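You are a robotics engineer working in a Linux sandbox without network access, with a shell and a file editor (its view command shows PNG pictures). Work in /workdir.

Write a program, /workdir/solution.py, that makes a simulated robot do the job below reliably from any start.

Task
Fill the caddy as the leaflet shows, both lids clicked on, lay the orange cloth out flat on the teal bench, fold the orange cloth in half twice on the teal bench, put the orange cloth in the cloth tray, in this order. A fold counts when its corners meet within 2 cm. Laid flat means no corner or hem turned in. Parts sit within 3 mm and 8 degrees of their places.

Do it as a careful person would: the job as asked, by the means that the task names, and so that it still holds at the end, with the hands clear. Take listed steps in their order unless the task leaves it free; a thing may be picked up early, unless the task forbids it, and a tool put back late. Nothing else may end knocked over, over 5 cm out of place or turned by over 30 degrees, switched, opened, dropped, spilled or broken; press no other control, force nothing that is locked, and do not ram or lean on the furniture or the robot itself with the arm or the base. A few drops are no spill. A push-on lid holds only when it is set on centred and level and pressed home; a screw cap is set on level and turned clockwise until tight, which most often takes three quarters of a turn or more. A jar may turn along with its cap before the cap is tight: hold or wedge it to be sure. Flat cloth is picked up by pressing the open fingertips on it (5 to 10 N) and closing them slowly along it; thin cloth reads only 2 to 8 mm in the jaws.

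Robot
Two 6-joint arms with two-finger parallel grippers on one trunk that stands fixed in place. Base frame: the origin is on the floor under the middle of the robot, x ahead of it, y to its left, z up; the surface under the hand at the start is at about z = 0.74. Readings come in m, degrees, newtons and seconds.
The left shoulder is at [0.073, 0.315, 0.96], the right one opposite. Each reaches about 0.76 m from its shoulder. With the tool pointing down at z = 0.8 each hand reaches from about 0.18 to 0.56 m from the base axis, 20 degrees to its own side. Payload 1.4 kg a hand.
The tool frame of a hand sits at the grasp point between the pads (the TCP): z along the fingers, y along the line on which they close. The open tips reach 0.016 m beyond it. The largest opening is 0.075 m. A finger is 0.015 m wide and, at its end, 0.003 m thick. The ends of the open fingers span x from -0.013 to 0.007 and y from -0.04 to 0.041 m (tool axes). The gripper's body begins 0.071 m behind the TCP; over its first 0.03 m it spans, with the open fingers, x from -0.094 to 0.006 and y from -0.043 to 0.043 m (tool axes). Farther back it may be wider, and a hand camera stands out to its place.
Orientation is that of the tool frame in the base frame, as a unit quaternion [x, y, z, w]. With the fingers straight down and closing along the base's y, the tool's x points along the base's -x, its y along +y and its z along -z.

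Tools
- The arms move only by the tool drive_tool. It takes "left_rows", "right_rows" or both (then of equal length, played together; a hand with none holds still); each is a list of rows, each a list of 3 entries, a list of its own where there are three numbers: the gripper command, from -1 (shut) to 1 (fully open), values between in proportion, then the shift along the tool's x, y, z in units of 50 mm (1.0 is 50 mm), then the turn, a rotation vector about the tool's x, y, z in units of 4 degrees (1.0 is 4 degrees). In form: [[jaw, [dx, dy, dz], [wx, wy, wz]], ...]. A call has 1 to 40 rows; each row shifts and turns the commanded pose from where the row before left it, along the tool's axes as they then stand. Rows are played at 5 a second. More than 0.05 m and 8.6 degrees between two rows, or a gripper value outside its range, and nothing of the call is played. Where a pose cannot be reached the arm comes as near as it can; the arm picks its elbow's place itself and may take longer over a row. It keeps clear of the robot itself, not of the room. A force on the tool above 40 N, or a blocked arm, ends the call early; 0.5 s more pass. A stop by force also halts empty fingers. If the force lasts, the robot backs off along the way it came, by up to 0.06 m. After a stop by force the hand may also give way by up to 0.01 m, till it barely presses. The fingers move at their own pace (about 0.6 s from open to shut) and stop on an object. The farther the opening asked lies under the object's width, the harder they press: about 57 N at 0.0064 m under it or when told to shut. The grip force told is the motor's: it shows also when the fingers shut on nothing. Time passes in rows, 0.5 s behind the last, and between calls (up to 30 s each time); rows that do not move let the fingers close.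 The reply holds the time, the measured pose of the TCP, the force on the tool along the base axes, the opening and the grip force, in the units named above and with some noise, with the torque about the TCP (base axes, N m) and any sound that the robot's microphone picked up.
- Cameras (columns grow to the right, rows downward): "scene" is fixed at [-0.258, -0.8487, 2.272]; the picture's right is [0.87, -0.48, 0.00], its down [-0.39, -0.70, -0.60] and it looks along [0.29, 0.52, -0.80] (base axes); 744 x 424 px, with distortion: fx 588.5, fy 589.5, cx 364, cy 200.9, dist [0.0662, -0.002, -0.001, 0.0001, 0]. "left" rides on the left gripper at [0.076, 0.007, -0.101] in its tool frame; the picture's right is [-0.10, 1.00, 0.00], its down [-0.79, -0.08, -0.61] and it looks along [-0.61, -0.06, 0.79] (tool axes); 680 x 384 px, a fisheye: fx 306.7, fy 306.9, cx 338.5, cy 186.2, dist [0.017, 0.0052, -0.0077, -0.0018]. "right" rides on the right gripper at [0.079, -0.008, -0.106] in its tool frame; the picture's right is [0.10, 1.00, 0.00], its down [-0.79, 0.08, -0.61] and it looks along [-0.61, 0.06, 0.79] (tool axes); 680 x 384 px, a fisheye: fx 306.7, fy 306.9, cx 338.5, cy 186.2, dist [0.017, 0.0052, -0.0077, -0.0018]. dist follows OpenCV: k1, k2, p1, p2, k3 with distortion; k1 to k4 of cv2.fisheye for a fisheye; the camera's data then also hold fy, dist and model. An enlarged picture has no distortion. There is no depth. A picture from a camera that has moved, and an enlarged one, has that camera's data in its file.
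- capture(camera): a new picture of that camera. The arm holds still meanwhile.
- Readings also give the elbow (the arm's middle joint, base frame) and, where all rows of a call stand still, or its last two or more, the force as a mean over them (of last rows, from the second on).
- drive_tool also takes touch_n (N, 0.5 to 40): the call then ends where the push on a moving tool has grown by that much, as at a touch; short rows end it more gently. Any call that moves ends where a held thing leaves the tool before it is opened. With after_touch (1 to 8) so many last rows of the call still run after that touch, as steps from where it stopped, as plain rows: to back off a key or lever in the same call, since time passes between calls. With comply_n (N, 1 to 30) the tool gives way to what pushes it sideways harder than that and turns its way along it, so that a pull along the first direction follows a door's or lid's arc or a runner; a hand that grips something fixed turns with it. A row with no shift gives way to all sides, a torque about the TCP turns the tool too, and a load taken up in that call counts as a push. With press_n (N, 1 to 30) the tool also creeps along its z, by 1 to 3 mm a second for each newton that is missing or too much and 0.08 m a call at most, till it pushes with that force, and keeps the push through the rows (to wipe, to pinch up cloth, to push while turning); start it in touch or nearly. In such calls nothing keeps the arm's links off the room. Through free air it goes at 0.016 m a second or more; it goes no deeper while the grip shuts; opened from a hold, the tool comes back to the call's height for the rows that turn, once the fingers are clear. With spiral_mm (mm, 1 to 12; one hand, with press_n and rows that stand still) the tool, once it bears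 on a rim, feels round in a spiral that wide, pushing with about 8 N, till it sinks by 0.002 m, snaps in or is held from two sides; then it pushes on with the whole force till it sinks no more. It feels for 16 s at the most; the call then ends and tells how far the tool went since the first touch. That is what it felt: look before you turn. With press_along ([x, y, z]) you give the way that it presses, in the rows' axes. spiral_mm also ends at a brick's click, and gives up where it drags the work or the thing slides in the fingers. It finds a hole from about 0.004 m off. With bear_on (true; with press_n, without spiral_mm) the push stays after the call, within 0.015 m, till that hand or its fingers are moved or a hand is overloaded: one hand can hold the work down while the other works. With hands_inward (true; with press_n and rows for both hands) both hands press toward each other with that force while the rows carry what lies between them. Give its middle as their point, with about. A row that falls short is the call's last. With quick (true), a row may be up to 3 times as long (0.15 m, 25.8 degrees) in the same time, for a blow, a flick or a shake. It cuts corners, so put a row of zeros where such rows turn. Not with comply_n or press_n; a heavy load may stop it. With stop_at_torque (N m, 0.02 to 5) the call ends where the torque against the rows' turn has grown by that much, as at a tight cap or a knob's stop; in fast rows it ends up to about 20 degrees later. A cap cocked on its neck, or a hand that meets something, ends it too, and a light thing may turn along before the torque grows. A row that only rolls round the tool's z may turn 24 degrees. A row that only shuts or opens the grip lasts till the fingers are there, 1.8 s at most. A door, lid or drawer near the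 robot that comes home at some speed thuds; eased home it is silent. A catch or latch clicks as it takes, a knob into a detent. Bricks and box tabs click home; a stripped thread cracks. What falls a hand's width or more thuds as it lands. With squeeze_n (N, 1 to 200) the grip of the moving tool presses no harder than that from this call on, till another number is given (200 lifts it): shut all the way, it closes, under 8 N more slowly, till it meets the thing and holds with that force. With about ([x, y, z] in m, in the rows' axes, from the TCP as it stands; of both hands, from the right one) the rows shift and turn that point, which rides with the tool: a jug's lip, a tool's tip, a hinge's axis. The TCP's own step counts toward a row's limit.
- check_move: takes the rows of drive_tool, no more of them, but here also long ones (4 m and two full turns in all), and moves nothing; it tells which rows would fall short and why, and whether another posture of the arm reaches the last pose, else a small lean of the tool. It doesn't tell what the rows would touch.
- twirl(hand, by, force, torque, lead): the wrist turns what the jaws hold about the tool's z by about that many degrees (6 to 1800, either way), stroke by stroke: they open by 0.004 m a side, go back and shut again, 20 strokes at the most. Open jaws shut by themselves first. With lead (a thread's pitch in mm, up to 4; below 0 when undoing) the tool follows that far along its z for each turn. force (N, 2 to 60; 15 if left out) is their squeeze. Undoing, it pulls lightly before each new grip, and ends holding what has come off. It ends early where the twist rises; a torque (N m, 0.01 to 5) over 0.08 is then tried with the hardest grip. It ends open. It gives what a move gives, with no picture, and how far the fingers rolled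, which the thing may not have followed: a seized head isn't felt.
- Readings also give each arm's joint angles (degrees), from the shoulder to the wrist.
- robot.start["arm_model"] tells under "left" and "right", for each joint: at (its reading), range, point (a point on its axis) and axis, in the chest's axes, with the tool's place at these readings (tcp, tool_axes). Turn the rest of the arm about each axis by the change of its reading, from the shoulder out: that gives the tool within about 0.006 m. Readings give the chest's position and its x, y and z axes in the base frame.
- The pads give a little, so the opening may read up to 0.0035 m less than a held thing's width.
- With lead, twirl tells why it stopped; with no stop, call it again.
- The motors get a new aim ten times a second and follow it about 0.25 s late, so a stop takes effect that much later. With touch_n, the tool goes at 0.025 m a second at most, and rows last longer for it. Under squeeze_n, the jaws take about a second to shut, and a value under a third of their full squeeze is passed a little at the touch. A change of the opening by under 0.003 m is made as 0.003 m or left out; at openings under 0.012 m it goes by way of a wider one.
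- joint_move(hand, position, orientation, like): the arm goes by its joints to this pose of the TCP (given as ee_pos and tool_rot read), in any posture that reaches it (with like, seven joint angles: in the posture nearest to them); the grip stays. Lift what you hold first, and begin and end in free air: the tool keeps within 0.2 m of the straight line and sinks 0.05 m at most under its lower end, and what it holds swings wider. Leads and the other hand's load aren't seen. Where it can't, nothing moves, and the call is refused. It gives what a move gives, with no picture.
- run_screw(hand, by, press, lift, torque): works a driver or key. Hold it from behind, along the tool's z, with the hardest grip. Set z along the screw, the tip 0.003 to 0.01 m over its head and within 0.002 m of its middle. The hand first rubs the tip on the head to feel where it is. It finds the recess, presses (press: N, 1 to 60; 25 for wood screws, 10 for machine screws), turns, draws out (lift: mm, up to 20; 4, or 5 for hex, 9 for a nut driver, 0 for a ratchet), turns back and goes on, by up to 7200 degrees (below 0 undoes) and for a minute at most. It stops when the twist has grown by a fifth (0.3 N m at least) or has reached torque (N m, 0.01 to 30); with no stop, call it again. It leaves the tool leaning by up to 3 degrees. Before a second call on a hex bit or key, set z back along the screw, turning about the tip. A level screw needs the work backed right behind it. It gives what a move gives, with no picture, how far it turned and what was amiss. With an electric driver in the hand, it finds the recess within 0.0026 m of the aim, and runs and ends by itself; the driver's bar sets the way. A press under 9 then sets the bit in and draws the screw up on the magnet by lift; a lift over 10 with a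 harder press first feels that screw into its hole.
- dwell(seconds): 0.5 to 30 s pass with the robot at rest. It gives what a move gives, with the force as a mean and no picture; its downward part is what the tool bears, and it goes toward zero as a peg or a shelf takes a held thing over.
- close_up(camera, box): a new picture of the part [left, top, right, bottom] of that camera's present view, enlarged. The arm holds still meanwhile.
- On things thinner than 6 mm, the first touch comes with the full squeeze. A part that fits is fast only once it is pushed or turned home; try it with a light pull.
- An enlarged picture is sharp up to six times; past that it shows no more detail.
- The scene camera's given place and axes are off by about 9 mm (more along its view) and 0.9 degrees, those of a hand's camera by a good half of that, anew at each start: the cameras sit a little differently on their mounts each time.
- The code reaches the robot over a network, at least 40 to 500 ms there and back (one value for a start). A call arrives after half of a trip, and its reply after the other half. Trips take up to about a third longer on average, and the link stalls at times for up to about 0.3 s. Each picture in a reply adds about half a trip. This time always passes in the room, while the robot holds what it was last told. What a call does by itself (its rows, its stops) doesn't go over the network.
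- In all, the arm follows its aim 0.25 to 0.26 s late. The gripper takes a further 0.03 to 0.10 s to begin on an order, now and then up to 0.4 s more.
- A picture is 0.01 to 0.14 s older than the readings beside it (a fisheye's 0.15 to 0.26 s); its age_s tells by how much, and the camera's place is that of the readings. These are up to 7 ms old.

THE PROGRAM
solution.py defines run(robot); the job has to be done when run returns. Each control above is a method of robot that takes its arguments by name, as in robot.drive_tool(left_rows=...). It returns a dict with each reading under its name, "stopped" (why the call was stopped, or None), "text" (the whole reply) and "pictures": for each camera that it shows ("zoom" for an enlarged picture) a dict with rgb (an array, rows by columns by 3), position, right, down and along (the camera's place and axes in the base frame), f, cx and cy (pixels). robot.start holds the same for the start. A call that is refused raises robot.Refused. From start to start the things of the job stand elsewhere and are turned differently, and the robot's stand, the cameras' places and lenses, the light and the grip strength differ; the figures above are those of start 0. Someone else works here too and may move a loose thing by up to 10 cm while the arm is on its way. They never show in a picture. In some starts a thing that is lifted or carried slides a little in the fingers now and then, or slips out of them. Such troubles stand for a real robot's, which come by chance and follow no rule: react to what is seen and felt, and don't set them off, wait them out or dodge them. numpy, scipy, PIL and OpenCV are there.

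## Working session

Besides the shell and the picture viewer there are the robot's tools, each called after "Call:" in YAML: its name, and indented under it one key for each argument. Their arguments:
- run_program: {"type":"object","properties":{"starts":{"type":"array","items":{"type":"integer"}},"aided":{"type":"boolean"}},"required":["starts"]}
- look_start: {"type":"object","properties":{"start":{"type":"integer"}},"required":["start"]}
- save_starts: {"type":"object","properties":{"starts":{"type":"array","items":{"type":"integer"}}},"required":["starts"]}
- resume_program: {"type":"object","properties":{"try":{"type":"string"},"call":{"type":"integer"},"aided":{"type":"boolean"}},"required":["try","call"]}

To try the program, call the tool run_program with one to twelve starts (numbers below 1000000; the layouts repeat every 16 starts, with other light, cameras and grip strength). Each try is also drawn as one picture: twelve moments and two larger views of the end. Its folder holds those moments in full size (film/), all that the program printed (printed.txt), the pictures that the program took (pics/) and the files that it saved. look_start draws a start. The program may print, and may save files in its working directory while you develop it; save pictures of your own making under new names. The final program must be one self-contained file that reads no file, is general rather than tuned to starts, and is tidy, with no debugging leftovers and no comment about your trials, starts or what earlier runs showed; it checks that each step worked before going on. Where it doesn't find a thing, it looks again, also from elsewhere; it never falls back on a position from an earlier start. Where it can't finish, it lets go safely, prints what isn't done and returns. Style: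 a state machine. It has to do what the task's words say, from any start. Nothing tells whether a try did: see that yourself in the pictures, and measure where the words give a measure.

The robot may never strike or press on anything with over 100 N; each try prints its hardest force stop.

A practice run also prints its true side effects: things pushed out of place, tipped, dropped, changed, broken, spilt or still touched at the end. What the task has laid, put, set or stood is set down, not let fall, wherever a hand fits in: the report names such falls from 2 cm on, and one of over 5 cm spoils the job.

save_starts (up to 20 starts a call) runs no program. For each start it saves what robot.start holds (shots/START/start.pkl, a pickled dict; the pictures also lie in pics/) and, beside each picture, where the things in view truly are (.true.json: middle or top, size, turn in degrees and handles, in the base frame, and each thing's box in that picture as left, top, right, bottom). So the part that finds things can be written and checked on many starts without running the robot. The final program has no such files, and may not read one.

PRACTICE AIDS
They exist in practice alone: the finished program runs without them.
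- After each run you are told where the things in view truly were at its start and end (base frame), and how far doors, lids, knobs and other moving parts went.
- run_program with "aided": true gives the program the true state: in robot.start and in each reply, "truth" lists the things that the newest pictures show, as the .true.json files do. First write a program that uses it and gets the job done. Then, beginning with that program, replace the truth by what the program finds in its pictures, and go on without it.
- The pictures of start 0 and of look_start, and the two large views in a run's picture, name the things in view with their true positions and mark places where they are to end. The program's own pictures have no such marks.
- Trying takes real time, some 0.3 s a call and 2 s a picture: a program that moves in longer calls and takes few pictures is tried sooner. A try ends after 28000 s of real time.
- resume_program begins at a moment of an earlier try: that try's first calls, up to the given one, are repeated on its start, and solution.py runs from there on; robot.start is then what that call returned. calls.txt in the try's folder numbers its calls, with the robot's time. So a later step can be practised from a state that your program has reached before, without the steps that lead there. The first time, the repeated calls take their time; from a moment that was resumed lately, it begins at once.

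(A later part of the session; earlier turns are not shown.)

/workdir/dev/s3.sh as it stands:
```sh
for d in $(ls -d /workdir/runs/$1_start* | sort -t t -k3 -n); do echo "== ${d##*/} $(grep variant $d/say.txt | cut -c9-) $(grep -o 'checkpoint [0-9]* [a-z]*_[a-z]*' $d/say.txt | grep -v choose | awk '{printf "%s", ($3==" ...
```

Call:
run_program:
  starts: [0,2,4,8,12,15,16,18,20,24,28,31]
  aided: true

```text
start 0: the program ran to its end; ended at 573 s after 207 calls; force stops 0; side effects: none; picture: runs/103_start0/film.png
truly, at the start (base frame, m): blue pump dispenser middle [0.301, 0.291, 0.777], turned 115.0 degrees; white swab tube middle [0.367, 0.352, 0.779], turned 116.0 degrees; yellow cleaner dropper middle [0.385, 0.423, 0.785], turned -160.0 degrees; red dust blower middle [0.371, 0.285, 0.79], turned 88.0 degrees; steel dispenser lid middle [0.235, 0.328, 0.747], turned -95.0 degrees; green tube lid middle [0.36, 0.19, 0.747], turned -172.0 degrees; orange cloth middle [0.378, -0.047, 0.756], its own corners [[0.403, -0.012, 0.741], [0.451, -0.062, 0.741], [0.28, -0.117, 0.741], [0.263, 0.033, 0.743]], 31% lying open; teal bench top [0.49, 0.1, 0.74], turned -90.0 degrees; cloth tray top [0.385, -0.3, 0.744], turned -90.0 degrees; cleaning caddy middle [0.485, 0.36, 0.753], turned -90.0 degrees; cloth tray middle [0.385, -0.3, 0.752], turned -90.0 degrees
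truly, at the end (base frame, m): blue pump dispenser middle [0.301, 0.291, 0.777], turned 115.0 degrees; white swab tube middle [0.367, 0.352, 0.779], turned 116.0 degrees; yellow cleaner dropper middle [0.385, 0.423, 0.785], turned -160.0 degrees; red dust blower middle [0.371, 0.285, 0.79], turned 88.0 degrees; steel dispenser lid middle [0.235, 0.328, 0.747], turned -95.0 degrees; green tube lid middle [0.36, 0.19, 0.747], turned -172.0 degrees; orange cloth middle [0.507, 0.007, 0.75], its own corners [[0.631, 0.092, 0.741], [0.63, -0.072, 0.755], [0.428, -0.107, 0.741], [0.337, 0.129, 0.741]], 66% lying open; teal bench top [0.49, 0.1, 0.74], turned -90.0 degrees; cloth tray top [0.385, -0.3, 0.744], turned -90.0 degrees; cleaning caddy middle [0.485, 0.36, 0.753], turned -90.0 degrees; cloth tray middle [0.385, -0.3, 0.752], turned -90.0 degrees; leaflet middle [0.657, 0.419, 0.873], turned -84.0 degrees
spread_cloth: the cloth is not in the fingers
spread_cloth: the cloth is not in the fingers
spread_cloth: the cloth is not in the fingers

start 2: the program ran to its end; ended at 407 s after 188 calls; force stops 0; side effects: none; picture: runs/103_start2/film.png
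truly, at the start (base frame, m): blue pump dispenser middle [0.413, 0.322, 0.777], turned -68.0 degrees; white swab tube middle [0.389, 0.248, 0.779], turned -22.0 degrees; yellow cleaner dropper middle [0.452, 0.469, 0.785], turned -152.0 degrees; red dust blower middle [0.48, 0.157, 0.79], turned -32.0 degrees; steel dispenser lid middle [0.352, 0.42, 0.747], turned -159.0 degrees; green tube lid middle [0.309, 0.345, 0.747], turned 142.0 degrees; orange cloth middle [0.433, -0.058, 0.758], its own corners [[0.456, -0.034, 0.741], [0.484, -0.102, 0.741], [0.317, -0.062, 0.741], [0.383, 0.083, 0.742]], 31% lying open; teal bench top [0.54, 0.05, 0.74], turned -90.0 degrees; cloth tray top [0.435, -0.35, 0.744], turned -90.0 degrees; cleaning caddy middle [0.535, 0.31, 0.753], turned -90.0 degrees; cloth tray middle [0.435, -0.35, 0.752], turned -90.0 degrees; leaflet middle [0.71, 0.327, 0.873], turned -91.0 degrees
truly, at the end (base frame, m): blue pump dispenser middle [0.413, 0.322, 0.777], turned -68.0 degrees; white swab tube middle [0.389, 0.248, 0.779], turned -22.0 degrees; yellow cleaner dropper middle [0.452, 0.469, 0.785], turned -152.0 degrees; red dust blower middle [0.48, 0.157, 0.79], turned -32.0 degrees; steel dispenser lid middle [0.352, 0.42, 0.747], turned -159.0 degrees; green tube lid middle [0.309, 0.345, 0.747], turned 142.0 degrees; orange cloth middle [0.43, -0.346, 0.747], its own corners [[0.503, -0.266, 0.745], [0.501, -0.267, 0.746], [0.498, -0.265, 0.749], [0.496, -0.278, 0.749]], 26% lying open; teal bench top [0.54, 0.05, 0.74], turned -90.0 degrees; cloth tray top [0.435, -0.35, 0.744], turned -90.0 degrees; cloth tray middle [0.435, -0.35, 0.752], turned -90.0 degrees; cleaning caddy middle [0.535, 0.31, 0.753], turned -90.0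 degrees

start 4: the program ran to its end; ended at 494 s after 205 calls; force stops 0; side effects: none; picture: runs/103_start4/film.png
truly, at the start (base frame, m): blue pump dispenser middle [0.353, 0.221, 0.777], turned -99.0 degrees; white swab tube middle [0.337, 0.405, 0.779], turned -62.0 degrees; yellow cleaner dropper middle [0.336, 0.497, 0.785], turned -129.0 degrees; red dust blower middle [0.235, 0.38, 0.79], turned -4.0 degrees; steel dispenser lid middle [0.251, 0.295, 0.747], turned -146.0 degrees; green tube lid middle [0.488, 0.452, 0.747], turned 153.0 degrees; orange cloth middle [0.409, -0.073, 0.757], its own corners [[0.433, -0.067, 0.741], [0.447, -0.13, 0.74], [0.293, -0.056, 0.741], [0.367, 0.072, 0.742]], 31% lying open; teal bench top [0.49, 0.05, 0.74], turned -90.0 degrees; cloth tray top [0.385, -0.35, 0.744], turned -90.0 degrees; cleaning caddy middle [0.485, 0.31, 0.753], turned -90.0 degrees; cloth tray middle [0.385, -0.35, 0.752], turned -90.0 degrees; leaflet middle [0.649, 0.372, 0.873], turned -93.0 degrees
truly, at the end (base frame, m): blue pump dispenser middle [0.353, 0.221, 0.777], turned -99.0 degrees; white swab tube middle [0.337, 0.405, 0.779], turned -62.0 degrees; yellow cleaner dropper middle [0.336, 0.497, 0.785], turned -129.0 degrees; red dust blower middle [0.235, 0.38, 0.79], turned -4.0 degrees; steel dispenser lid middle [0.251, 0.295, 0.747], turned -146.0 degrees; green tube lid middle [0.488, 0.452, 0.747], turned 153.0 degrees; orange cloth middle [0.483, -0.039, 0.741], its own corners [[0.344, 0.137, 0.744], [0.654, 0.096, 0.741], [0.622, -0.206, 0.75], [0.314, -0.168, 0.741]], 98% lying open; teal bench top [0.49, 0.05, 0.74], turned -90.0 degrees; cloth tray top [0.385, -0.35, 0.744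], turned -90.0 degrees; cleaning caddy middle [0.485, 0.31, 0.753], turned -90.0 degrees; cloth tray middle [0.385, -0.35, 0.752], turned -90.0 degrees; leaflet middle [0.649, 0.379, 0.873], turned -93.0 degrees
spread_cloth: the cloth is not in the fingers

start 8: the program ran to its end; ended at 484 s after 207 calls; force stops 0; side effects: none; picture: runs/103_start8/film.png
truly, at the start (base frame, m): blue pump dispenser middle [0.388, 0.235, 0.777], turned -68.0 degrees; white swab tube middle [0.254, 0.307, 0.779], turned 134.0 degrees; yellow cleaner dropper middle [0.346, 0.366, 0.785], turned -122.0 degrees; red dust blower middle [0.467, 0.152, 0.79], turned 127.0 degrees; steel dispenser lid middle [0.299, 0.154, 0.747], turned 71.0 degrees; green tube lid middle [0.482, 0.479, 0.747], turned 112.0 degrees; orange cloth middle [0.379, -0.032, 0.758], its own corners [[0.409, -0.001, 0.741], [0.431, -0.084, 0.74], [0.26, -0.059, 0.741], [0.309, 0.101, 0.743]], 31% lying open; teal bench top [0.49, 0.05, 0.74], turned -90.0 degrees; cloth tray top [0.385, -0.35, 0.744], turned -90.0 degrees; cleaning caddy middle [0.485, 0.31, 0.753], turned -90.0 degrees; cloth tray middle [0.385, -0.35, 0.752], turned -90.0 degrees; leaflet middle [0.674, 0.42, 0.873], turned -92.0 degrees
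truly, at the end (base frame, m): blue pump dispenser middle [0.388, 0.235, 0.777], turned -68.0 degrees; white swab tube middle [0.254, 0.307, 0.779], turned 134.0 degrees; yellow cleaner dropper middle [0.346, 0.366, 0.785], turned -122.0 degrees; red dust blower middle [0.467, 0.152, 0.79], turned 127.0 degrees; steel dispenser lid middle [0.299, 0.154, 0.747], turned 71.0 degrees; green tube lid middle [0.482, 0.479, 0.747], turned 112.0 degrees; orange cloth middle [0.387, -0.352, 0.747], its own corners [[0.46, -0.277, 0.745], [0.459, -0.276, 0.745], [0.453, -0.273, 0.765], [0.461, -0.298, 0.763]], 26% lying open; teal bench top [0.49, 0.05, 0.74], turned -90.0 degrees; cloth tray top [0.385, -0.35, 0.744], turned -90.0 degrees; cloth tray middle [0.385, -0.35, 0.752], turned -90.0 degrees; cleaning caddy middle [0.485, 0.31, 0.753], turned -90.0 degrees; leaflet middle [0.674, 0.42, 0.873], turned -92.0 degrees

start 12: the program ran to its end; ended at 446 s after 214 calls; force stops 0; side effects: none; picture: runs/103_start12/film.png
truly, at the start (base frame, m): blue pump dispenser middle [0.287, 0.403, 0.777], turned 1.0 degrees; white swab tube middle [0.476, 0.091, 0.779], turned -144.0 degrees; yellow cleaner dropper middle [0.287, 0.254, 0.785], turned 0.0 degrees; red dust blower middle [0.446, 0.199, 0.79], turned -69.0 degrees; steel dispenser lid middle [0.358, 0.328, 0.747], turned -155.0 degrees; green tube lid middle [0.465, 0.405, 0.747], turned 152.0 degrees; orange cloth middle [0.415, -0.126, 0.756], its own corners [[0.437, -0.106, 0.749], [0.487, -0.173, 0.74], [0.288, -0.174, 0.741], [0.343, 0.011, 0.742]], 33% lying open; teal bench top [0.54, 0.0, 0.74], turned -90.0 degrees; cloth tray top [0.435, -0.4, 0.744], turned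 -90.0 degrees; cleaning caddy middle [0.535, 0.26, 0.753], turned -90.0 degrees; cloth tray middle [0.435, -0.4, 0.752], turned -90.0 degrees
truly, at the end (base frame, m): blue pump dispenser middle [0.287, 0.403, 0.777], turned 1.0 degrees; white swab tube middle [0.531, 0.092, 0.753], turned 63.0 degrees; yellow cleaner dropper middle [0.287, 0.254, 0.785], turned 0.0 degrees; red dust blower middle [0.446, 0.199, 0.79], turned -69.0 degrees; steel dispenser lid middle [0.358, 0.328, 0.747], turned -155.0 degrees; green tube lid middle [0.465, 0.405, 0.747], turned 152.0 degrees; orange cloth middle [0.433, -0.404, 0.747], its own corners [[0.503, -0.327, 0.745], [0.501, -0.326, 0.749], [0.497, -0.319, 0.75], [0.505, -0.335, 0.75]], 26% lying open; teal bench top [0.54, 0.0, 0.74], turned -90.0 degrees; cloth tray top [0.435, -0.4, 0.744], turned -90.0 degrees; cloth tray middle [0.435, -0.4, 0.752], turned -90.0 degrees; cleaning caddy middle [0.535, 0.26, 0.753], turned -90.0 degrees; leaflet middle [0.693, 0.371, 0.873], turned -91.0 degrees

start 15: the program ran to its end; ended at 595 s after 246 calls; force stops 0; side effects: none; picture: runs/103_start15/film.png
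truly, at the start (base frame, m): blue pump dispenser middle [0.392, 0.356, 0.777], turned -26.0 degrees; white swab tube middle [0.351, 0.418, 0.779], turned 91.0 degrees; yellow cleaner dropper middle [0.483, 0.571, 0.785], turned 5.0 degrees; red dust blower middle [0.448, 0.204, 0.79], turned -113.0 degrees; steel dispenser lid middle [0.279, 0.338, 0.747], turned -62.0 degrees; green tube lid middle [0.328, 0.493, 0.747], turned 177.0 degrees; orange cloth middle [0.458, -0.008, 0.756], its own corners [[0.499, 0.055, 0.741], [0.535, -0.02, 0.741], [0.359, -0.071, 0.741], [0.341, 0.103, 0.743]], 34% lying open; teal bench top [0.49, 0.1, 0.74], turned -90.0 degrees; cloth tray top [0.385, -0.3, 0.744], turned -90.0 degrees; cleaning caddy middle [0.485, 0.36, 0.753], turned -90.0 degrees; cloth tray middle [0.385, -0.3, 0.752], turned -90.0 degrees; leaflet middle [0.68, 0.434, 0.873], turned -91.0 degrees
truly, at the end (base frame, m): blue pump dispenser middle [0.392, 0.356, 0.777], turned -26.0 degrees; white swab tube middle [0.351, 0.418, 0.779], turned 91.0 degrees; yellow cleaner dropper middle [0.483, 0.571, 0.785], turned 5.0 degrees; red dust blower middle [0.448, 0.204, 0.79], turned -113.0 degrees; steel dispenser lid middle [0.279, 0.338, 0.747], turned -62.0 degrees; green tube lid middle [0.328, 0.493, 0.747], turned 177.0 degrees; orange cloth middle [0.388, -0.299, 0.748], its own corners [[0.462, -0.227, 0.757], [0.437, -0.238, 0.748], [0.451, -0.221, 0.75], [0.452, -0.231, 0.765]], 27% lying open; teal bench top [0.49, 0.1, 0.74], turned -90.0 degrees; cloth tray top [0.385, -0.3, 0.744], turned -90.0 degrees; cloth tray middle [0.385, -0.3, 0.752], turned -90.0 degrees; cleaning caddy middle [0.485, 0.36, 0.753], turned -90.0 degrees; leaflet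 middle [0.68, 0.434, 0.873], turned -91.0 degrees

start 16: the program ran to its end; ended at 524 s after 241 calls; force stops 0; side effects: none; picture: runs/103_start16/film.png
truly, at the start (base frame, m): blue pump dispenser middle [0.301, 0.291, 0.777], turned 115.0 degrees; white swab tube middle [0.367, 0.352, 0.779], turned 116.0 degrees; yellow cleaner dropper middle [0.385, 0.423, 0.785], turned -160.0 degrees; red dust blower middle [0.371, 0.285, 0.79], turned 88.0 degrees; steel dispenser lid middle [0.235, 0.328, 0.747], turned -95.0 degrees; green tube lid middle [0.36, 0.19, 0.747], turned -172.0 degrees; orange cloth middle [0.378, -0.047, 0.756], its own corners [[0.403, -0.012, 0.741], [0.451, -0.062, 0.741], [0.28, -0.117, 0.741], [0.263, 0.033, 0.743]], 31% lying open; teal bench top [0.49, 0.1, 0.74], turned -90.0 degrees; cloth tray top [0.385, -0.3, 0.744], turned -90.0 degrees; cleaning caddy middle [0.485, 0.36, 0.753], turned -90.0 degrees; leaflet middle [0.657, 0.419, 0.873], turned -84.0 degrees; cloth tray middle [0.385, -0.3, 0.752], turned -90.0 degrees
truly, at the end (base frame, m): blue pump dispenser middle [0.301, 0.291, 0.777], turned 115.0 degrees; white swab tube middle [0.367, 0.352, 0.779], turned 116.0 degrees; yellow cleaner dropper middle [0.385, 0.423, 0.785], turned -160.0 degrees; red dust blower middle [0.371, 0.285, 0.79], turned 88.0 degrees; steel dispenser lid middle [0.235, 0.328, 0.747], turned -95.0 degrees; green tube lid middle [0.339, 0.194, 0.747], turned 138.0 degrees; orange cloth middle [0.38, -0.299, 0.747], its own corners [[0.449, -0.22, 0.745], [0.455, -0.228, 0.753], [0.449, -0.224, 0.754], [0.454, -0.231, 0.745]], 26% lying open; teal bench top [0.49, 0.1, 0.74], turned -90.0 degrees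; cloth tray top [0.385, -0.3, 0.744], turned -90.0 degrees; cloth tray middle [0.385, -0.3, 0.752], turned -90.0 degrees; cleaning caddy middle [0.485, 0.36, 0.753], turned -90.0 degrees; leaflet middle [0.657, 0.419, 0.873], turned -84.0 degrees

start 18: the program ran to its end; ended at 498 s after 226 calls; force stops 0; side effects: none; picture: runs/103_start18/film.png
truly, at the start (base frame, m): blue pump dispenser middle [0.413, 0.322, 0.777], turned -68.0 degrees; white swab tube middle [0.389, 0.248, 0.779], turned -22.0 degrees; yellow cleaner dropper middle [0.452, 0.469, 0.785], turned -152.0 degrees; red dust blower middle [0.48, 0.157, 0.79], turned -32.0 degrees; steel dispenser lid middle [0.352, 0.42, 0.747], turned -159.0 degrees; green tube lid middle [0.309, 0.345, 0.747], turned 142.0 degrees; orange cloth middle [0.433, -0.058, 0.758], its own corners [[0.456, -0.034, 0.741], [0.484, -0.102, 0.741], [0.317, -0.062, 0.741], [0.383, 0.083, 0.742]], 31% lying open; teal bench top [0.54, 0.05, 0.74], turned -90.0 degrees; cloth tray top [0.435, -0.35, 0.744], turned -90.0 degrees; cleaning caddy middle [0.535, 0.31, 0.753], turned -90.0 degrees; leaflet middle [0.71, 0.327, 0.873], turned -91.0 degrees; cloth tray middle [0.435, -0.35, 0.752], turned -90.0 degrees
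truly, at the end (base frame, m): blue pump dispenser middle [0.413, 0.322, 0.777], turned -68.0 degrees; white swab tube middle [0.389, 0.248, 0.779], turned -22.0 degrees; yellow cleaner dropper middle [0.452, 0.469, 0.785], turned -152.0 degrees; red dust blower middle [0.48, 0.157, 0.79], turned -32.0 degrees; steel dispenser lid middle [0.352, 0.42, 0.747], turned -159.0 degrees; green tube lid middle [0.309, 0.345, 0.747], turned 142.0 degrees; orange cloth middle [0.438, -0.354, 0.747], its own corners [[0.517, -0.281, 0.745], [0.513, -0.283, 0.746], [0.511, -0.281, 0.747], [0.509, -0.286, 0.751]], 26% lying open; teal bench top [0.54, 0.05, 0.74], turned -90.0 degrees; cloth tray top [0.435, -0.35, 0.744], turned -90.0 degrees; cloth tray middle [0.435, -0.35, 0.752], turned -90.0 degrees; cleaning caddy middle [0.535, 0.31, 0.753], turned -90.0 degrees

start 20: the program ran to its end; ended at 533 s after 224 calls; force stops 0; side effects: none; picture: runs/103_start20/film.png
truly, at the start (base frame, m): blue pump dispenser middle [0.353, 0.221, 0.777], turned -99.0 degrees; white swab tube middle [0.337, 0.405, 0.779], turned -62.0 degrees; yellow cleaner dropper middle [0.336, 0.497, 0.785], turned -129.0 degrees; red dust blower middle [0.235, 0.38, 0.79], turned -4.0 degrees; steel dispenser lid middle [0.251, 0.295, 0.747], turned -146.0 degrees; green tube lid middle [0.488, 0.452, 0.747], turned 153.0 degrees; orange cloth middle [0.409, -0.073, 0.757], its own corners [[0.433, -0.067, 0.741], [0.447, -0.13, 0.74], [0.293, -0.056, 0.741], [0.367, 0.072, 0.742]], 31% lying open; teal bench top [0.49, 0.05, 0.74], turned -90.0 degrees; cloth tray top [0.385, -0.35, 0.744], turned -90.0 degrees; cleaning caddy middle [0.485, 0.31, 0.753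], turned -90.0 degrees; leaflet middle [0.649, 0.372, 0.873], turned -93.0 degrees; cloth tray middle [0.385, -0.35, 0.752], turned -90.0 degrees
truly, at the end (base frame, m): blue pump dispenser middle [0.353, 0.221, 0.777], turned -99.0 degrees; white swab tube middle [0.337, 0.405, 0.779], turned -62.0 degrees; yellow cleaner dropper middle [0.336, 0.497, 0.785], turned -129.0 degrees; red dust blower middle [0.235, 0.38, 0.79], turned -4.0 degrees; steel dispenser lid middle [0.251, 0.295, 0.747], turned -146.0 degrees; green tube lid middle [0.488, 0.452, 0.747], turned 153.0 degrees; orange cloth middle [0.389, -0.352, 0.747], its own corners [[0.466, -0.284, 0.751], [0.464, -0.282, 0.753], [0.466, -0.278, 0.745], [0.467, -0.277, 0.745]], 26% lying open; teal bench top [0.49, 0.05, 0.74], turned -90.0 degrees; cloth tray top [0.385, -0.35, 0.744], turned -90.0 degrees; cloth tray middle [0.385, -0.35, 0.752], turned -90.0 degrees; cleaning caddy middle [0.485, 0.31, 0.753], turned -90.0 degrees; leaflet middle [0.649, 0.372, 0.873], turned -93.0 degrees

start 24: the program ran to its end; ended at 649 s after 262 calls; force stops 0; side effects: none; picture: runs/103_start24/film.png
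truly, at the start (base frame, m): blue pump dispenser middle [0.388, 0.235, 0.777], turned -68.0 degrees; white swab tube middle [0.254, 0.307, 0.779], turned 134.0 degrees; yellow cleaner dropper middle [0.346, 0.366, 0.785], turned -122.0 degrees; red dust blower middle [0.467, 0.152, 0.79], turned 127.0 degrees; steel dispenser lid middle [0.299, 0.154, 0.747], turned 71.0 degrees; green tube lid middle [0.482, 0.479, 0.747], turned 112.0 degrees; orange cloth middle [0.379, -0.032, 0.758], its own corners [[0.409, -0.001, 0.741], [0.431, -0.084, 0.74], [0.26, -0.059, 0.741], [0.309, 0.101, 0.743]], 31% lying open; teal bench top [0.49, 0.05, 0.74], turned -90.0 degrees; cloth tray top [0.385, -0.35, 0.744], turned -90.0 degrees; cleaning caddy middle [0.485, 0.31, 0.753], turned -90.0 degrees; cloth tray middle [0.385, -0.35, 0.752], turned -90.0 degrees; leaflet middle [0.674, 0.42, 0.873], turned -92.0 degrees
truly, at the end (base frame, m): blue pump dispenser middle [0.388, 0.235, 0.777], turned -68.0 degrees; white swab tube middle [0.254, 0.307, 0.779], turned 134.0 degrees; yellow cleaner dropper middle [0.346, 0.366, 0.785], turned -122.0 degrees; red dust blower middle [0.467, 0.152, 0.79], turned 127.0 degrees; steel dispenser lid middle [0.299, 0.154, 0.747], turned 71.0 degrees; green tube lid middle [0.482, 0.479, 0.747], turned 112.0 degrees; orange cloth middle [0.375, -0.35, 0.747], its own corners [[0.438, -0.266, 0.761], [0.42, -0.277, 0.75], [0.447, -0.272, 0.745], [0.444, -0.266, 0.746]], 26% lying open; teal bench top [0.49, 0.05, 0.74], turned -90.0 degrees; cloth tray top [0.385, -0.35, 0.744], turned -90.0 degrees; cloth tray middle [0.385, -0.35, 0.752], turned -90.0 degrees; cleaning caddy middle [0.485, 0.31, 0.753], turned -90.0 degrees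; leaflet middle [0.674, 0.42, 0.873], turned -92.0 degrees

start 28: the program ran to its end; ended at 418 s after 176 calls; force stops 0; side effects: none; picture: runs/103_start28/film.png
truly, at the start (base frame, m): blue pump dispenser middle [0.287, 0.403, 0.777], turned 1.0 degrees; white swab tube middle [0.476, 0.091, 0.779], turned -144.0 degrees; yellow cleaner dropper middle [0.287, 0.254, 0.785], turned 0.0 degrees; red dust blower middle [0.446, 0.199, 0.79], turned -69.0 degrees; steel dispenser lid middle [0.358, 0.328, 0.747], turned -155.0 degrees; green tube lid middle [0.465, 0.405, 0.747], turned 152.0 degrees; orange cloth middle [0.415, -0.126, 0.756], its own corners [[0.437, -0.106, 0.749], [0.487, -0.173, 0.74], [0.288, -0.174, 0.741], [0.343, 0.011, 0.742]], 33% lying open; teal bench top [0.54, 0.0, 0.74], turned -90.0 degrees; cloth tray top [0.435, -0.4, 0.744], turned -90.0 degrees; cleaning caddy middle [0.535, 0.26, 0.753], turned -90.0 degrees; cloth tray middle [0.435, -0.4, 0.752], turned -90.0 degrees; leaflet middle [0.693, 0.371, 0.873], turned -91.0 degrees
truly, at the end (base frame, m): blue pump dispenser middle [0.287, 0.403, 0.777], turned 1.0 degrees; white swab tube middle [0.44, 0.126, 0.753], turned -134.0 degrees; yellow cleaner dropper middle [0.287, 0.254, 0.785], turned 0.0 degrees; red dust blower middle [0.446, 0.199, 0.79], turned -69.0 degrees; steel dispenser lid middle [0.358, 0.328, 0.747], turned -155.0 degrees; green tube lid middle [0.465, 0.405, 0.747], turned 152.0 degrees; orange cloth middle [0.438, -0.41, 0.747], its own corners [[0.506, -0.332, 0.754], [0.504, -0.34, 0.763], [0.508, -0.336, 0.745], [0.504, -0.336, 0.753]], 26% lying open; teal bench top [0.54, 0.0, 0.74], turned -90.0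 degrees; cloth tray top [0.435, -0.4, 0.744], turned -90.0 degrees; cloth tray middle [0.435, -0.4, 0.752], turned -90.0 degrees; cleaning caddy middle [0.535, 0.26, 0.753], turned -90.0 degrees; leaflet middle [0.693, 0.371, 0.873], turned -91.0 degrees

start 31: the program ran to its end; ended at 435 s after 206 calls; force stops 0; side effects: none; picture: runs/103_start31/film.png
truly, at the start (base frame, m): blue pump dispenser middle [0.392, 0.356, 0.777], turned -26.0 degrees; white swab tube middle [0.351, 0.418, 0.779], turned 91.0 degrees; yellow cleaner dropper middle [0.483, 0.571, 0.785], turned 5.0 degrees; red dust blower middle [0.448, 0.204, 0.79], turned -113.0 degrees; steel dispenser lid middle [0.279, 0.338, 0.747], turned -62.0 degrees; green tube lid middle [0.328, 0.493, 0.747], turned 177.0 degrees; orange cloth middle [0.458, -0.008, 0.756], its own corners [[0.499, 0.055, 0.741], [0.535, -0.02, 0.741], [0.359, -0.071, 0.741], [0.341, 0.103, 0.743]], 34% lying open; teal bench top [0.49, 0.1, 0.74], turned -90.0 degrees; cloth tray top [0.385, -0.3, 0.744], turned -90.0 degrees; cleaning caddy middle [0.485, 0.36, 0.753], turned -90.0 degrees; cloth tray middle [0.385, -0.3, 0.752], turned -90.0 degrees; leaflet middle [0.68, 0.434, 0.873], turned -91.0 degrees
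truly, at the end (base frame, m): blue pump dispenser middle [0.392, 0.356, 0.777], turned -26.0 degrees; white swab tube middle [0.351, 0.418, 0.779], turned 91.0 degrees; yellow cleaner dropper middle [0.483, 0.571, 0.785], turned 5.0 degrees; red dust blower middle [0.447, 0.209, 0.79], turned -120.0 degrees; steel dispenser lid middle [0.279, 0.338, 0.747], turned -62.0 degrees; green tube lid middle [0.328, 0.493, 0.747], turned 177.0 degrees; orange cloth middle [0.393, -0.303, 0.747], its own corners [[0.46, -0.221, 0.753], [0.459, -0.231, 0.751], [0.462, -0.229, 0.756], [0.466, -0.227, 0.745]], 26% lying open; teal bench top [0.49, 0.1, 0.74], turned -90.0 degrees; cloth tray top [0.385, -0.3, 0.744], turned -90.0 degrees; cloth tray middle [0.385, -0.3, 0.752], turned -90.0 degrees; cleaning caddy middle [0.485, 0.36, 0.753], turned -90.0 degrees; leaflet middle [0.68, 0.434, 0.873], turned -91.0 degrees
```

```bash
cd /workdir/dev; bash s3.sh 103 | grep -v "^far" | grep -v "^down" | sed -E 's/ A0\...//'
```

```text
== 103_start0 (0.028, 0.044, 0.007, 0.014) (0.031, 0.056, 0.042) sssssss
TROUBLE spread_cloth 91 Trouble('the cloth is not in the fingers') shut 
TROUBLE spread_cloth 113 Trouble('the cloth is not in the fingers') shut 
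TROUBLE spread_cloth 139 Trouble('the cloth is not in the fingers') swing 
CAP
== 103_start2 (0.036, 0.052, 0.008, 0.014) (0.024, 0.054, 0.034) ssdd F124 ft
pinched 134 [436,-193,739] [[-134,305,1],[142,299,1],[139,-13,7],[-137,-13,1]]
hung 136 [589,-190,912] [[-9,301,31],[-1,294,44],[7,-13,42],[-4,-15,35]]
laid 138 [354,-191,750] [[144,302,2],[145,298,3],[139,-13,12],[142,-16,8]]
shut w9.0 -2/-1/12
pinched 179 [422,-15,739] [[75,125,1],[76,122,1],[75,129,1],[74,126,3]]
laid 181 [420,-415,756] [[76,146,5],[74,145,6],[71,147,9],[69,134,10]]
see tray 188 len [153,155,154,150]  t25 MAX 14 xy 13 [[4,3,5],[2,2,6],[-2,4,9],[-4,-9,9]]
== 103_start4 (0.028, 0.044, 0.007, 0.014) (0.024, 0.054, 0.034) ssddssddd
TROUBLE spread_cloth 129 Trouble('the cloth is not in the fingers') shut 
CAP
== 103_start8 (0.028, 0.044, 0.007, 0.014) (0.031, 0.056, 0.042) sssdd F144 ft
pinched 154 [425,-185,738] [[-127,302,1],[145,293,1],[137,-23,1],[-138,-6,13]]
hung 156 [571,-191,911] [[7,298,37],[0,297,48],[-5,-12,44],[-10,-5,32]]
laid 158 [336,-193,750] [[135,296,9],[139,295,9],[135,-17,1],[138,-14,1]]
shut w2.9 -1/-1/14
pinched 198 [398,-19,739] [[76,122,1],[77,122,1],[69,132,19],[72,113,23]]
laid 200 [389,-414,755] [[77,135,5],[76,136,5],[70,139,25],[78,114,23]]
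see tray 207 len [148,150,162,160]  t26 MAX 28 xy 26 [[2,4,5],[1,5,5],[-5,8,25],[3,-17,23]]
== 103_start12 (0.028, 0.044, 0.007, 0.014) (0.024, 0.054, 0.034) ssdddd F147 ft
pinched 157 [440,-225,739] [[-140,296,1],[138,291,5],[139,-20,1],[-137,-20,1]]
hung 159 [592,-239,911] [[4,292,33],[6,292,41],[5,-19,46],[-1,-17,34]]
laid 161 [351,-241,750] [[144,295,5],[145,292,5],[140,-20,11],[139,-21,11]]
shut w7.8 1/-0/14
pinched 205 [419,-62,740] [[74,120,1],[72,123,4],[69,132,2],[70,128,10]]
laid 207 [420,-463,760] [[74,133,5],[72,133,9],[68,140,10],[76,124,10]]
see tray 214 len [154,152,155,154]  t24 MAX 17 xy 17 [[2,0,5],[-1,1,9],[-5,8,10],[4,-8,10]]
== 103_start15 (0.028, 0.044, 0.007, 0.014) (0.024, 0.054, 0.034) sssdsdd F180 ft
pinched 190 [422,-120,738] [[-135,-12,1],[-131,293,1],[149,296,1],[137,-21,1]]
hung 192 [572,-136,911] [[0,-15,38],[-3,279,40],[11,297,34],[-9,-14,48]]
laid 194 [334,-137,751] [[137,-18,1],[126,279,6],[149,295,7],[136,-20,1]]
shut w2.8 -4/-1/13
pinched 237 [399,37,739] [[92,123,10],[64,109,3],[83,127,3],[79,113,20]]
laid 239 [375,-362,755] [[76,136,16],[51,125,8],[65,142,9],[66,132,24]]
see tray 246 len [153,160,154,171]  t27 MAX 28 xy 27 [[11,2,17],[-14,-9,8],[0,8,10],[1,-2,25]]
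== 103_start16 (0.028, 0.044, 0.007, 0.014) (0.031, 0.056, 0.042) sssddd F175 ft
pinched 185 [430,-126,737] [[156,296,1],[136,-17,1],[-124,-14,4],[-121,301,2]]
hung 187 [569,-129,909] [[15,302,35],[11,-8,39],[-16,-19,51],[-12,291,27]]
laid 189 [339,-130,752] [[140,303,1],[138,-7,2],[120,-22,5],[140,291,1]]
shut w6.4 -3/-0/14
pinched 232 [403,38,744] [[68,145,1],[75,136,8],[67,141,9],[76,124,1]]
laid 234 [385,-357,755] [[65,145,5],[71,137,13],[65,141,14],[70,134,5]]
see tray 241 len [154,157,149,160]  t23 MAX 12 xy 12 [[-3,6,5],[3,-2,13],[-3,2,14],[2,-5,5]]
== 103_start18 (0.036, 0.052, 0.008, 0.014) (0.031, 0.056, 0.042) ssddddd F161 ft
pinched 171 [429,-195,738] [[-134,303,1],[143,296,1],[141,-15,9],[-132,-16,2]]
hung 173 [590,-190,910] [[1,304,32],[1,295,48],[13,-9,40],[8,-13,37]]
laid 175 [355,-191,750] [[142,303,1],[137,299,2],[140,-9,12],[139,-15,1]]
shut w3.4 -1/-3/14
pinched 216 [406,-4,739] [[90,114,1],[87,113,2],[86,121,1],[83,117,7]]
laid 219 [418,-413,753] [[93,130,5],[89,128,6],[87,130,7],[85,124,11]]
see tray 226 len [154,147,147,153]  t28 MAX 11 xy 9 [[4,2,5],[0,0,6],[-2,2,7],[-4,-3,11]]
== 103_start20 (0.036, 0.052, 0.008, 0.014) (0.031, 0.056, 0.042) ssddsd F158 ft
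pinched 168 [434,-179,737] [[141,-13,3],[-138,-20,1],[-141,298,5],[136,300,1]]
hung 170 [573,-185,916] [[9,-17,43],[2,-21,42],[6,292,32],[3,288,42]]
laid 172 [334,-190,750] [[138,-14,8],[138,-19,7],[142,299,1],[145,297,1]]
shut w11.3 -1/-0/13
pinched 215 [402,-12,739] [[73,125,9],[71,127,14],[74,122,1],[75,125,1]]
laid 217 [383,-412,755] [[83,127,11],[81,128,13],[83,133,5],[84,134,5]]
see tray 224 len [155,154,153,153]  t18 MAX 9 xy 7 [[0,-4,11],[-2,-2,13],[0,2,5],[1,3,5]]
== 103_start24 (0.028, 0.044, 0.007, 0.014) (0.024, 0.054, 0.034) sssddddd F192 ft
pinched 204 [434,-188,738] [[137,-19,1],[-118,-17,1],[-134,300,1],[143,295,1]]
hung 206 [573,-185,913] [[-6,-20,44],[-1,-17,64],[-5,287,22],[-5,289,37]]
laid 208 [337,-187,751] [[135,-18,6],[95,-15,16],[142,289,1],[141,295,1]]
shut w3.7 -4/0/14
pinched 253 [406,-17,739] [[66,132,12],[47,125,4],[72,116,1],[69,125,1]]
laid 255 [391,-414,756] [[53,146,22],[35,134,10],[62,140,5],[59,146,6]]
see tray 262 len [148,156,157,151]  t27 MAX 27 xy 27 [[1,4,21],[-17,-7,10],[10,-2,5],[7,4,6]]
== 103_start28 (0.036, 0.052, 0.008, 0.014) (0.024, 0.054, 0.034) ssd F106 ft
pinched 118 [431,-227,739] [[143,-15,1],[-131,-14,8],[-133,296,1],[139,290,6]]
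hung 120 [588,-241,905] [[10,-11,36],[-2,-10,30],[3,298,31],[20,292,37]]
laid 122 [355,-241,750] [[143,-13,7],[140,-16,1],[141,296,4],[140,290,8]]
shut w7.8 0/1/14
pinched 166 [426,-56,741] [[67,129,4],[61,127,16],[68,120,2],[66,118,3]]
laid 169 [424,-466,761] [[74,130,15],[70,122,23],[76,127,5],[71,126,13]]
see tray 176 len [155,152,155,154]  t23 MAX 18 xy 8 [[1,4,14],[-1,-4,23],[3,0,5],[-1,0,13]]
== 103_start31 (0.036, 0.052, 0.008, 0.014) (0.031, 0.056, 0.042) ssddX F138 ft
pinched 147 [430,-102,739] [[142,297,6],[137,-16,6],[-139,-17,1],[-124,288,8]]
hung 149 [571,-135,911] [[9,295,36],[1,-15,42],[-9,-22,33],[-5,282,36]]
laid 151 [338,-136,751] [[139,296,15],[139,-13,8],[139,-19,1],[139,291,1]]
shut w12.2 2/-2/12
pinched 196 [401,36,740] [[69,133,11],[67,129,11],[68,132,17],[74,118,0]]
laid 199 [379,-363,753] [[69,144,13],[68,133,11],[71,136,16],[75,137,5]]
see tray 206 len [154,159,156,154]  t22 MAX 11 xy 10 [[-2,6,13],[-3,-4,11],[0,-2,16],[4,0,5]]
```

```bash
cd /workdir/runs; for s in 2 8 12 15 16 18 20 24 28 31 4; do echo == $s; grep -hE "^see|checkpoint" 103_start$s/say.txt | grep -v "choose\|tray" | sed -E 's/, /,/g; s/checkpoint [0-9]* //; s/ t=.*//; s/see th //; s/_cloth//; s/ at \[([0-9]*),[^]]*\]/ x\1/' | paste - - | tail -$([ $s = 15 -o $s = 24 -o $s = 4 -o $s = 18 -o $s = 12 ] && echo 7 || echo 3) | cut -c1-170; done; cd ../dev; python3 fv2.py 103 500 3 15:-4,-3 24:-4,-3 31:-4,-3
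```

```text
== 2
124 A1.03 U0.029 x437 len [312,308,308,310] blunt [0,2,1,4] open 1.00 top 7 MAX 442 xy 442 [[-155,159,1],[159,153,1],[155,-157,7],[-158,-155,1]]	fold_once
fold_again	166 A0.25 U0.758 x421 len [152,154,150,156] blunt [5,2,-4,5] open 0.27 top 15 MAX 7 xy 7 [[-1,-1,1],[0,-4,1],[0,3,1],[0,1,2]]
take_packet	
== 8
144 A1.03 U0.051 x428 len [315,305,303,314] blunt [10,-3,0,8] open 1.00 top 13 MAX 439 xy 439 [[-149,159,1],[159,152,1],[150,-163,1],[-160,-147,13]]	fold_once
fold_again	187 A0.25 U0.757 x397 len [151,154,153,154] blunt [2,2,-3,1] open 0.25 top 22 MAX 21 xy 14 [[1,-2,1],[2,-3,1],[-2,10,16],[-2,-4,22]]
take_packet	
== 12
85 A0.97 U0.056 x410 len [303,292,310,308] blunt [12,-5,9,4] open 0.96 top 17 MAX 427 xy 427 [[-149,148,1],[159,152,4],[143,-159,1],[-152,-141,1]]	drag
101 A0.99 U0.035 x468 len [310,306,300,299] blunt [11,2,6,-3] open 0.97 top 9 MAX 435 xy 435 [[-165,139,1],[139,167,5],[166,-144,1],[-140,-162,1]]	drag
115 A1.01 U0.072 x434 len [314,307,292,309] blunt [7,0,5,-4] open 0.99 top 7 MAX 442 xy 442 [[-153,160,1],[160,151,3],[152,-161,1],[-160,-149,1]]	drag
131 A1.03 U0.044 x471 len [310,307,309,308] blunt [3,-2,5,4] open 0.99 top 8 MAX 443 xy 443 [[-149,162,1],[165,150,3],[148,-163,1],[-163,-149,2]]	drag
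147 A1.01 U0.028 x439 len [311,305,303,309] blunt [5,0,2,3] open 0.99 top 9 MAX 444 xy 444 [[-157,159,1],[155,152,4],[156,-156,1],[-154,-156,2]]	fold_once
fold_again	193 A0.25 U0.763 x419 len [151,155,147,153] blunt [1,1,-2,2] open 0.26 top 17 MAX 11 xy 9 [[1,-3,1],[1,-4,4],[-1,5,2],[-1,3,11]]
take_packet	
== 15
105 A0.76 U0.251 x372 len [274,260,254,274] blunt [-5,-4,5,11] open 0.73 top 34 MAX 349 xy 347 [[-118,100,14],[125,114,1],[114,-82,1],[-121,-132,33]]	drag
122 A0.89 U0.190 x477 len [303,307,248,305] blunt [13,5,8,6] open 0.86 top 22 MAX 388 xy 388 [[-120,138,1],[167,93,1],[105,-102,1],[-152,-128,10]]	spread
147 A0.95 U0.160 x364 len [285,309,310,300] blunt [19,8,12,8] open 0.93 top 21 MAX 430 xy 430 [[-148,-156,1],[-124,122,1],[129,173,1],[142,-138,1]]	drag
164 A1.01 U0.064 x487 len [311,308,303,303] blunt [12,8,2,-5] open 0.98 top 15 MAX 437 xy 437 [[-158,-148,1],[-153,152,1],[161,152,1],[150,-156,1]]	drag
180 A1.03 U0.033 x426 len [313,308,308,309] blunt [7,2,5,0] open 1.00 top 14 MAX 444 xy 444 [[-163,-150,1],[-145,150,1],[159,157,3],[148,-157,1]]	fold_once
fold_again	224 A0.26 U0.748 x409 len [159,166,150,155] blunt [1,7,0,9] open 0.26 top 21 MAX 32 xy 31 [[12,6,10],[-15,-10,3],[3,9,3],[0,-4,20]]
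take_packet	
== 16
175 A1.03 U0.039 x439 len [302,307,311,314] blunt [1,-3,0,3] open 0.99 top 7 MAX 447 xy 447 [[163,152,1],[151,-160,1],[-164,-154,5],[-151,161,2]]	fold_once
fold_again	219 A0.27 U0.742 x400 len [154,161,166,153] blunt [4,3,5,6] open 0.26 top 24 MAX 27 xy 26 [[-3,7,1],[4,-2,7],[-9,9,7],[6,-13,1]]
take_packet	
== 18
98 A0.85 U0.212 x453 len [282,294,309,244] blunt [-24,11,5,6] open 0.83 top 23 MAX 418 xy 418 [[-158,115,1],[78,168,3],[188,-120,6],[-109,-162,1]]	drag
114 A1.01 U0.081 x484 len [317,299,302,311] blunt [2,20,-3,5] open 0.99 top 16 MAX 435 xy 435 [[-160,154,1],[148,154,1],[155,-148,7],[-141,-160,1]]	drag
130 A1.01 U0.062 x423 len [306,306,308,308] blunt [-2,11,-1,5] open 0.99 top 10 MAX 440 xy 440 [[-147,166,2],[166,144,1],[144,-166,9],[-163,-144,1]]	drag
146 A1.01 U0.078 x479 len [314,306,299,307] blunt [2,18,-2,3] open 0.98 top 10 MAX 444 xy 444 [[-154,163,2],[155,145,1],[154,-157,7],[-156,-151,1]]	drag
161 A1.03 U0.037 x430 len [315,310,303,309] blunt [0,5,-4,3] open 0.99 top 8 MAX 444 xy 444 [[-156,161,1],[157,153,1],[156,-156,8],[-156,-157,2]]	fold_once
fold_again	203 A0.25 U0.762 x417 len [149,155,153,152] blunt [2,3,-2,5] open 0.24 top 17 MAX 12 xy 11 [[4,-4,1],[0,-5,2],[0,4,1],[-3,5,5]]
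take_packet	
== 20
158 A1.01 U0.029 x432 len [307,308,308,304] blunt [-4,0,4,3] open 0.98 top 9 MAX 442 xy 442 [[161,-151,4],[-155,-159,1],[-158,152,6],[153,158,1]]	fold_once
fold_again	202 A0.25 U0.760 x399 len [153,156,149,151] blunt [4,3,-1,-2] open 0.25 top 16 MAX 10 xy 4 [[0,2,9],[-2,2,11],[0,-2,1],[1,-1,1]]
take_packet	
== 24
126 A1.01 U0.104 x437 len [313,309,304,310] blunt [3,21,9,9] open 0.99 top 14 MAX 441 xy 441 [[148,-160,1],[-131,-136,1],[-164,153,1],[147,144,1]]	drag
143 A1.01 U0.053 x486 len [312,314,301,300] blunt [4,6,8,3] open 0.98 top 14 MAX 443 xy 443 [[145,-164,1],[-167,-142,1],[-142,174,1],[164,130,1]]	drag
159 A1.02 U0.063 x444 len [313,307,305,309] blunt [3,3,6,8] open 0.98 top 10 MAX 444 xy 444 [[157,-156,1],[-155,-156,1],[-157,159,1],[156,152,1]]	drag
176 A1.02 U0.030 x482 len [313,305,303,311] blunt [4,4,3,6] open 1.00 top 10 MAX 445 xy 445 [[146,-167,1],[-169,-146,1],[-144,171,1],[167,142,1]]	drag
192 A1.03 U0.038 x434 len [315,312,303,311] blunt [3,4,3,4] open 1.00 top 9 MAX 445 xy 445 [[155,-158,1],[-161,-156,1],[-154,162,1],[160,152,1]]	fold_once
fold_again	240 A0.25 U0.760 x398 len [143,154,160,153] blunt [3,3,2,1] open 0.26 top 30 MAX 26 xy 26 [[4,9,10],[-16,2,3],[8,-10,1],[5,0,1]]
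take_packet	
== 28
106 A1.02 U0.019 x433 len [310,307,305,311] blunt [3,5,3,3] open 0.98 top 10 MAX 438 xy 438 [[158,-152,1],[-153,-153,8],[-156,154,1],[152,150,7]]	fold_once
fold_again	154 A0.25 U0.760 x420 len [154,152,147,158] blunt [5,1,-4,2] open 0.26 top 18 MAX 16 xy 10 [[2,5,7],[-3,2,18],[2,-2,3],[0,-5,6]]
take_packet	
== 31
138 A1.02 U0.046 x432 len [311,309,298,312] blunt [12,3,-1,-5] open 0.98 top 9 MAX 442 xy 441 [[155,155,8],[151,-154,5],[-162,-153,1],[-145,151,8]]	fold_once
fold_again	183 A0.25 U0.755 x400 len [154,154,148,162] blunt [5,3,-4,9] open 0.26 top 21 MAX 24 xy 17 [[-1,4,11],[-2,1,12],[-1,6,17],[5,-10,0]]
take_packet	
== 4
86 A0.88 U0.175 x369 len [307,253,306,283] blunt [-1,-12,8,6] open 0.87 top 23 MAX 422 xy 422 [[-170,127,8],[132,153,1],[144,-156,1],[-105,-125,17]]	drag
104 A0.87 U0.196 x504 len [308,247,301,287] blunt [1,-11,2,4] open 0.87 top 22 MAX 426 xy 426 [[-164,143,5],[148,138,1],[132,-164,1],[-117,-116,17]]	drag
120 A0.90 U0.190 x430 len [306,252,311,290] blunt [-3,-8,6,5] open 0.90 top 24 MAX 433 xy 433 [[-155,157,1],[159,134,1],[121,-177,1],[-126,-114,17]]	spread
140 A0.84 U0.192 x438 len [308,249,291,270] blunt [2,-5,-2,-2] open 0.84 top 23 MAX 415 xy 415 [[-145,156,3],[150,130,1],[116,-167,14],[-120,-118,18]]	spread
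162 A0.91 U0.105 x368 len [292,285,312,280] blunt [-9,8,6,3] open 0.91 top 16 MAX 419 xy 419 [[-131,162,10],[169,127,1],[122,-172,16],[-159,-116,1]]	drag
180 A0.99 U0.076 x472 len [305,303,308,302] blunt [4,15,0,2] open 0.98 top 11 MAX 438 xy 438 [[-128,177,5],[176,126,1],[124,-182,10],[-172,-121,1]]	drag
196 A1.00 U0.059 x423 len [310,301,305,303] blunt [-3,5,-1,2] open 0.98 top 10 MAX 441 xy 441 [[-146,163,4],[166,142,1],[144,-169,10],[-164,-136,1]]	drag
```

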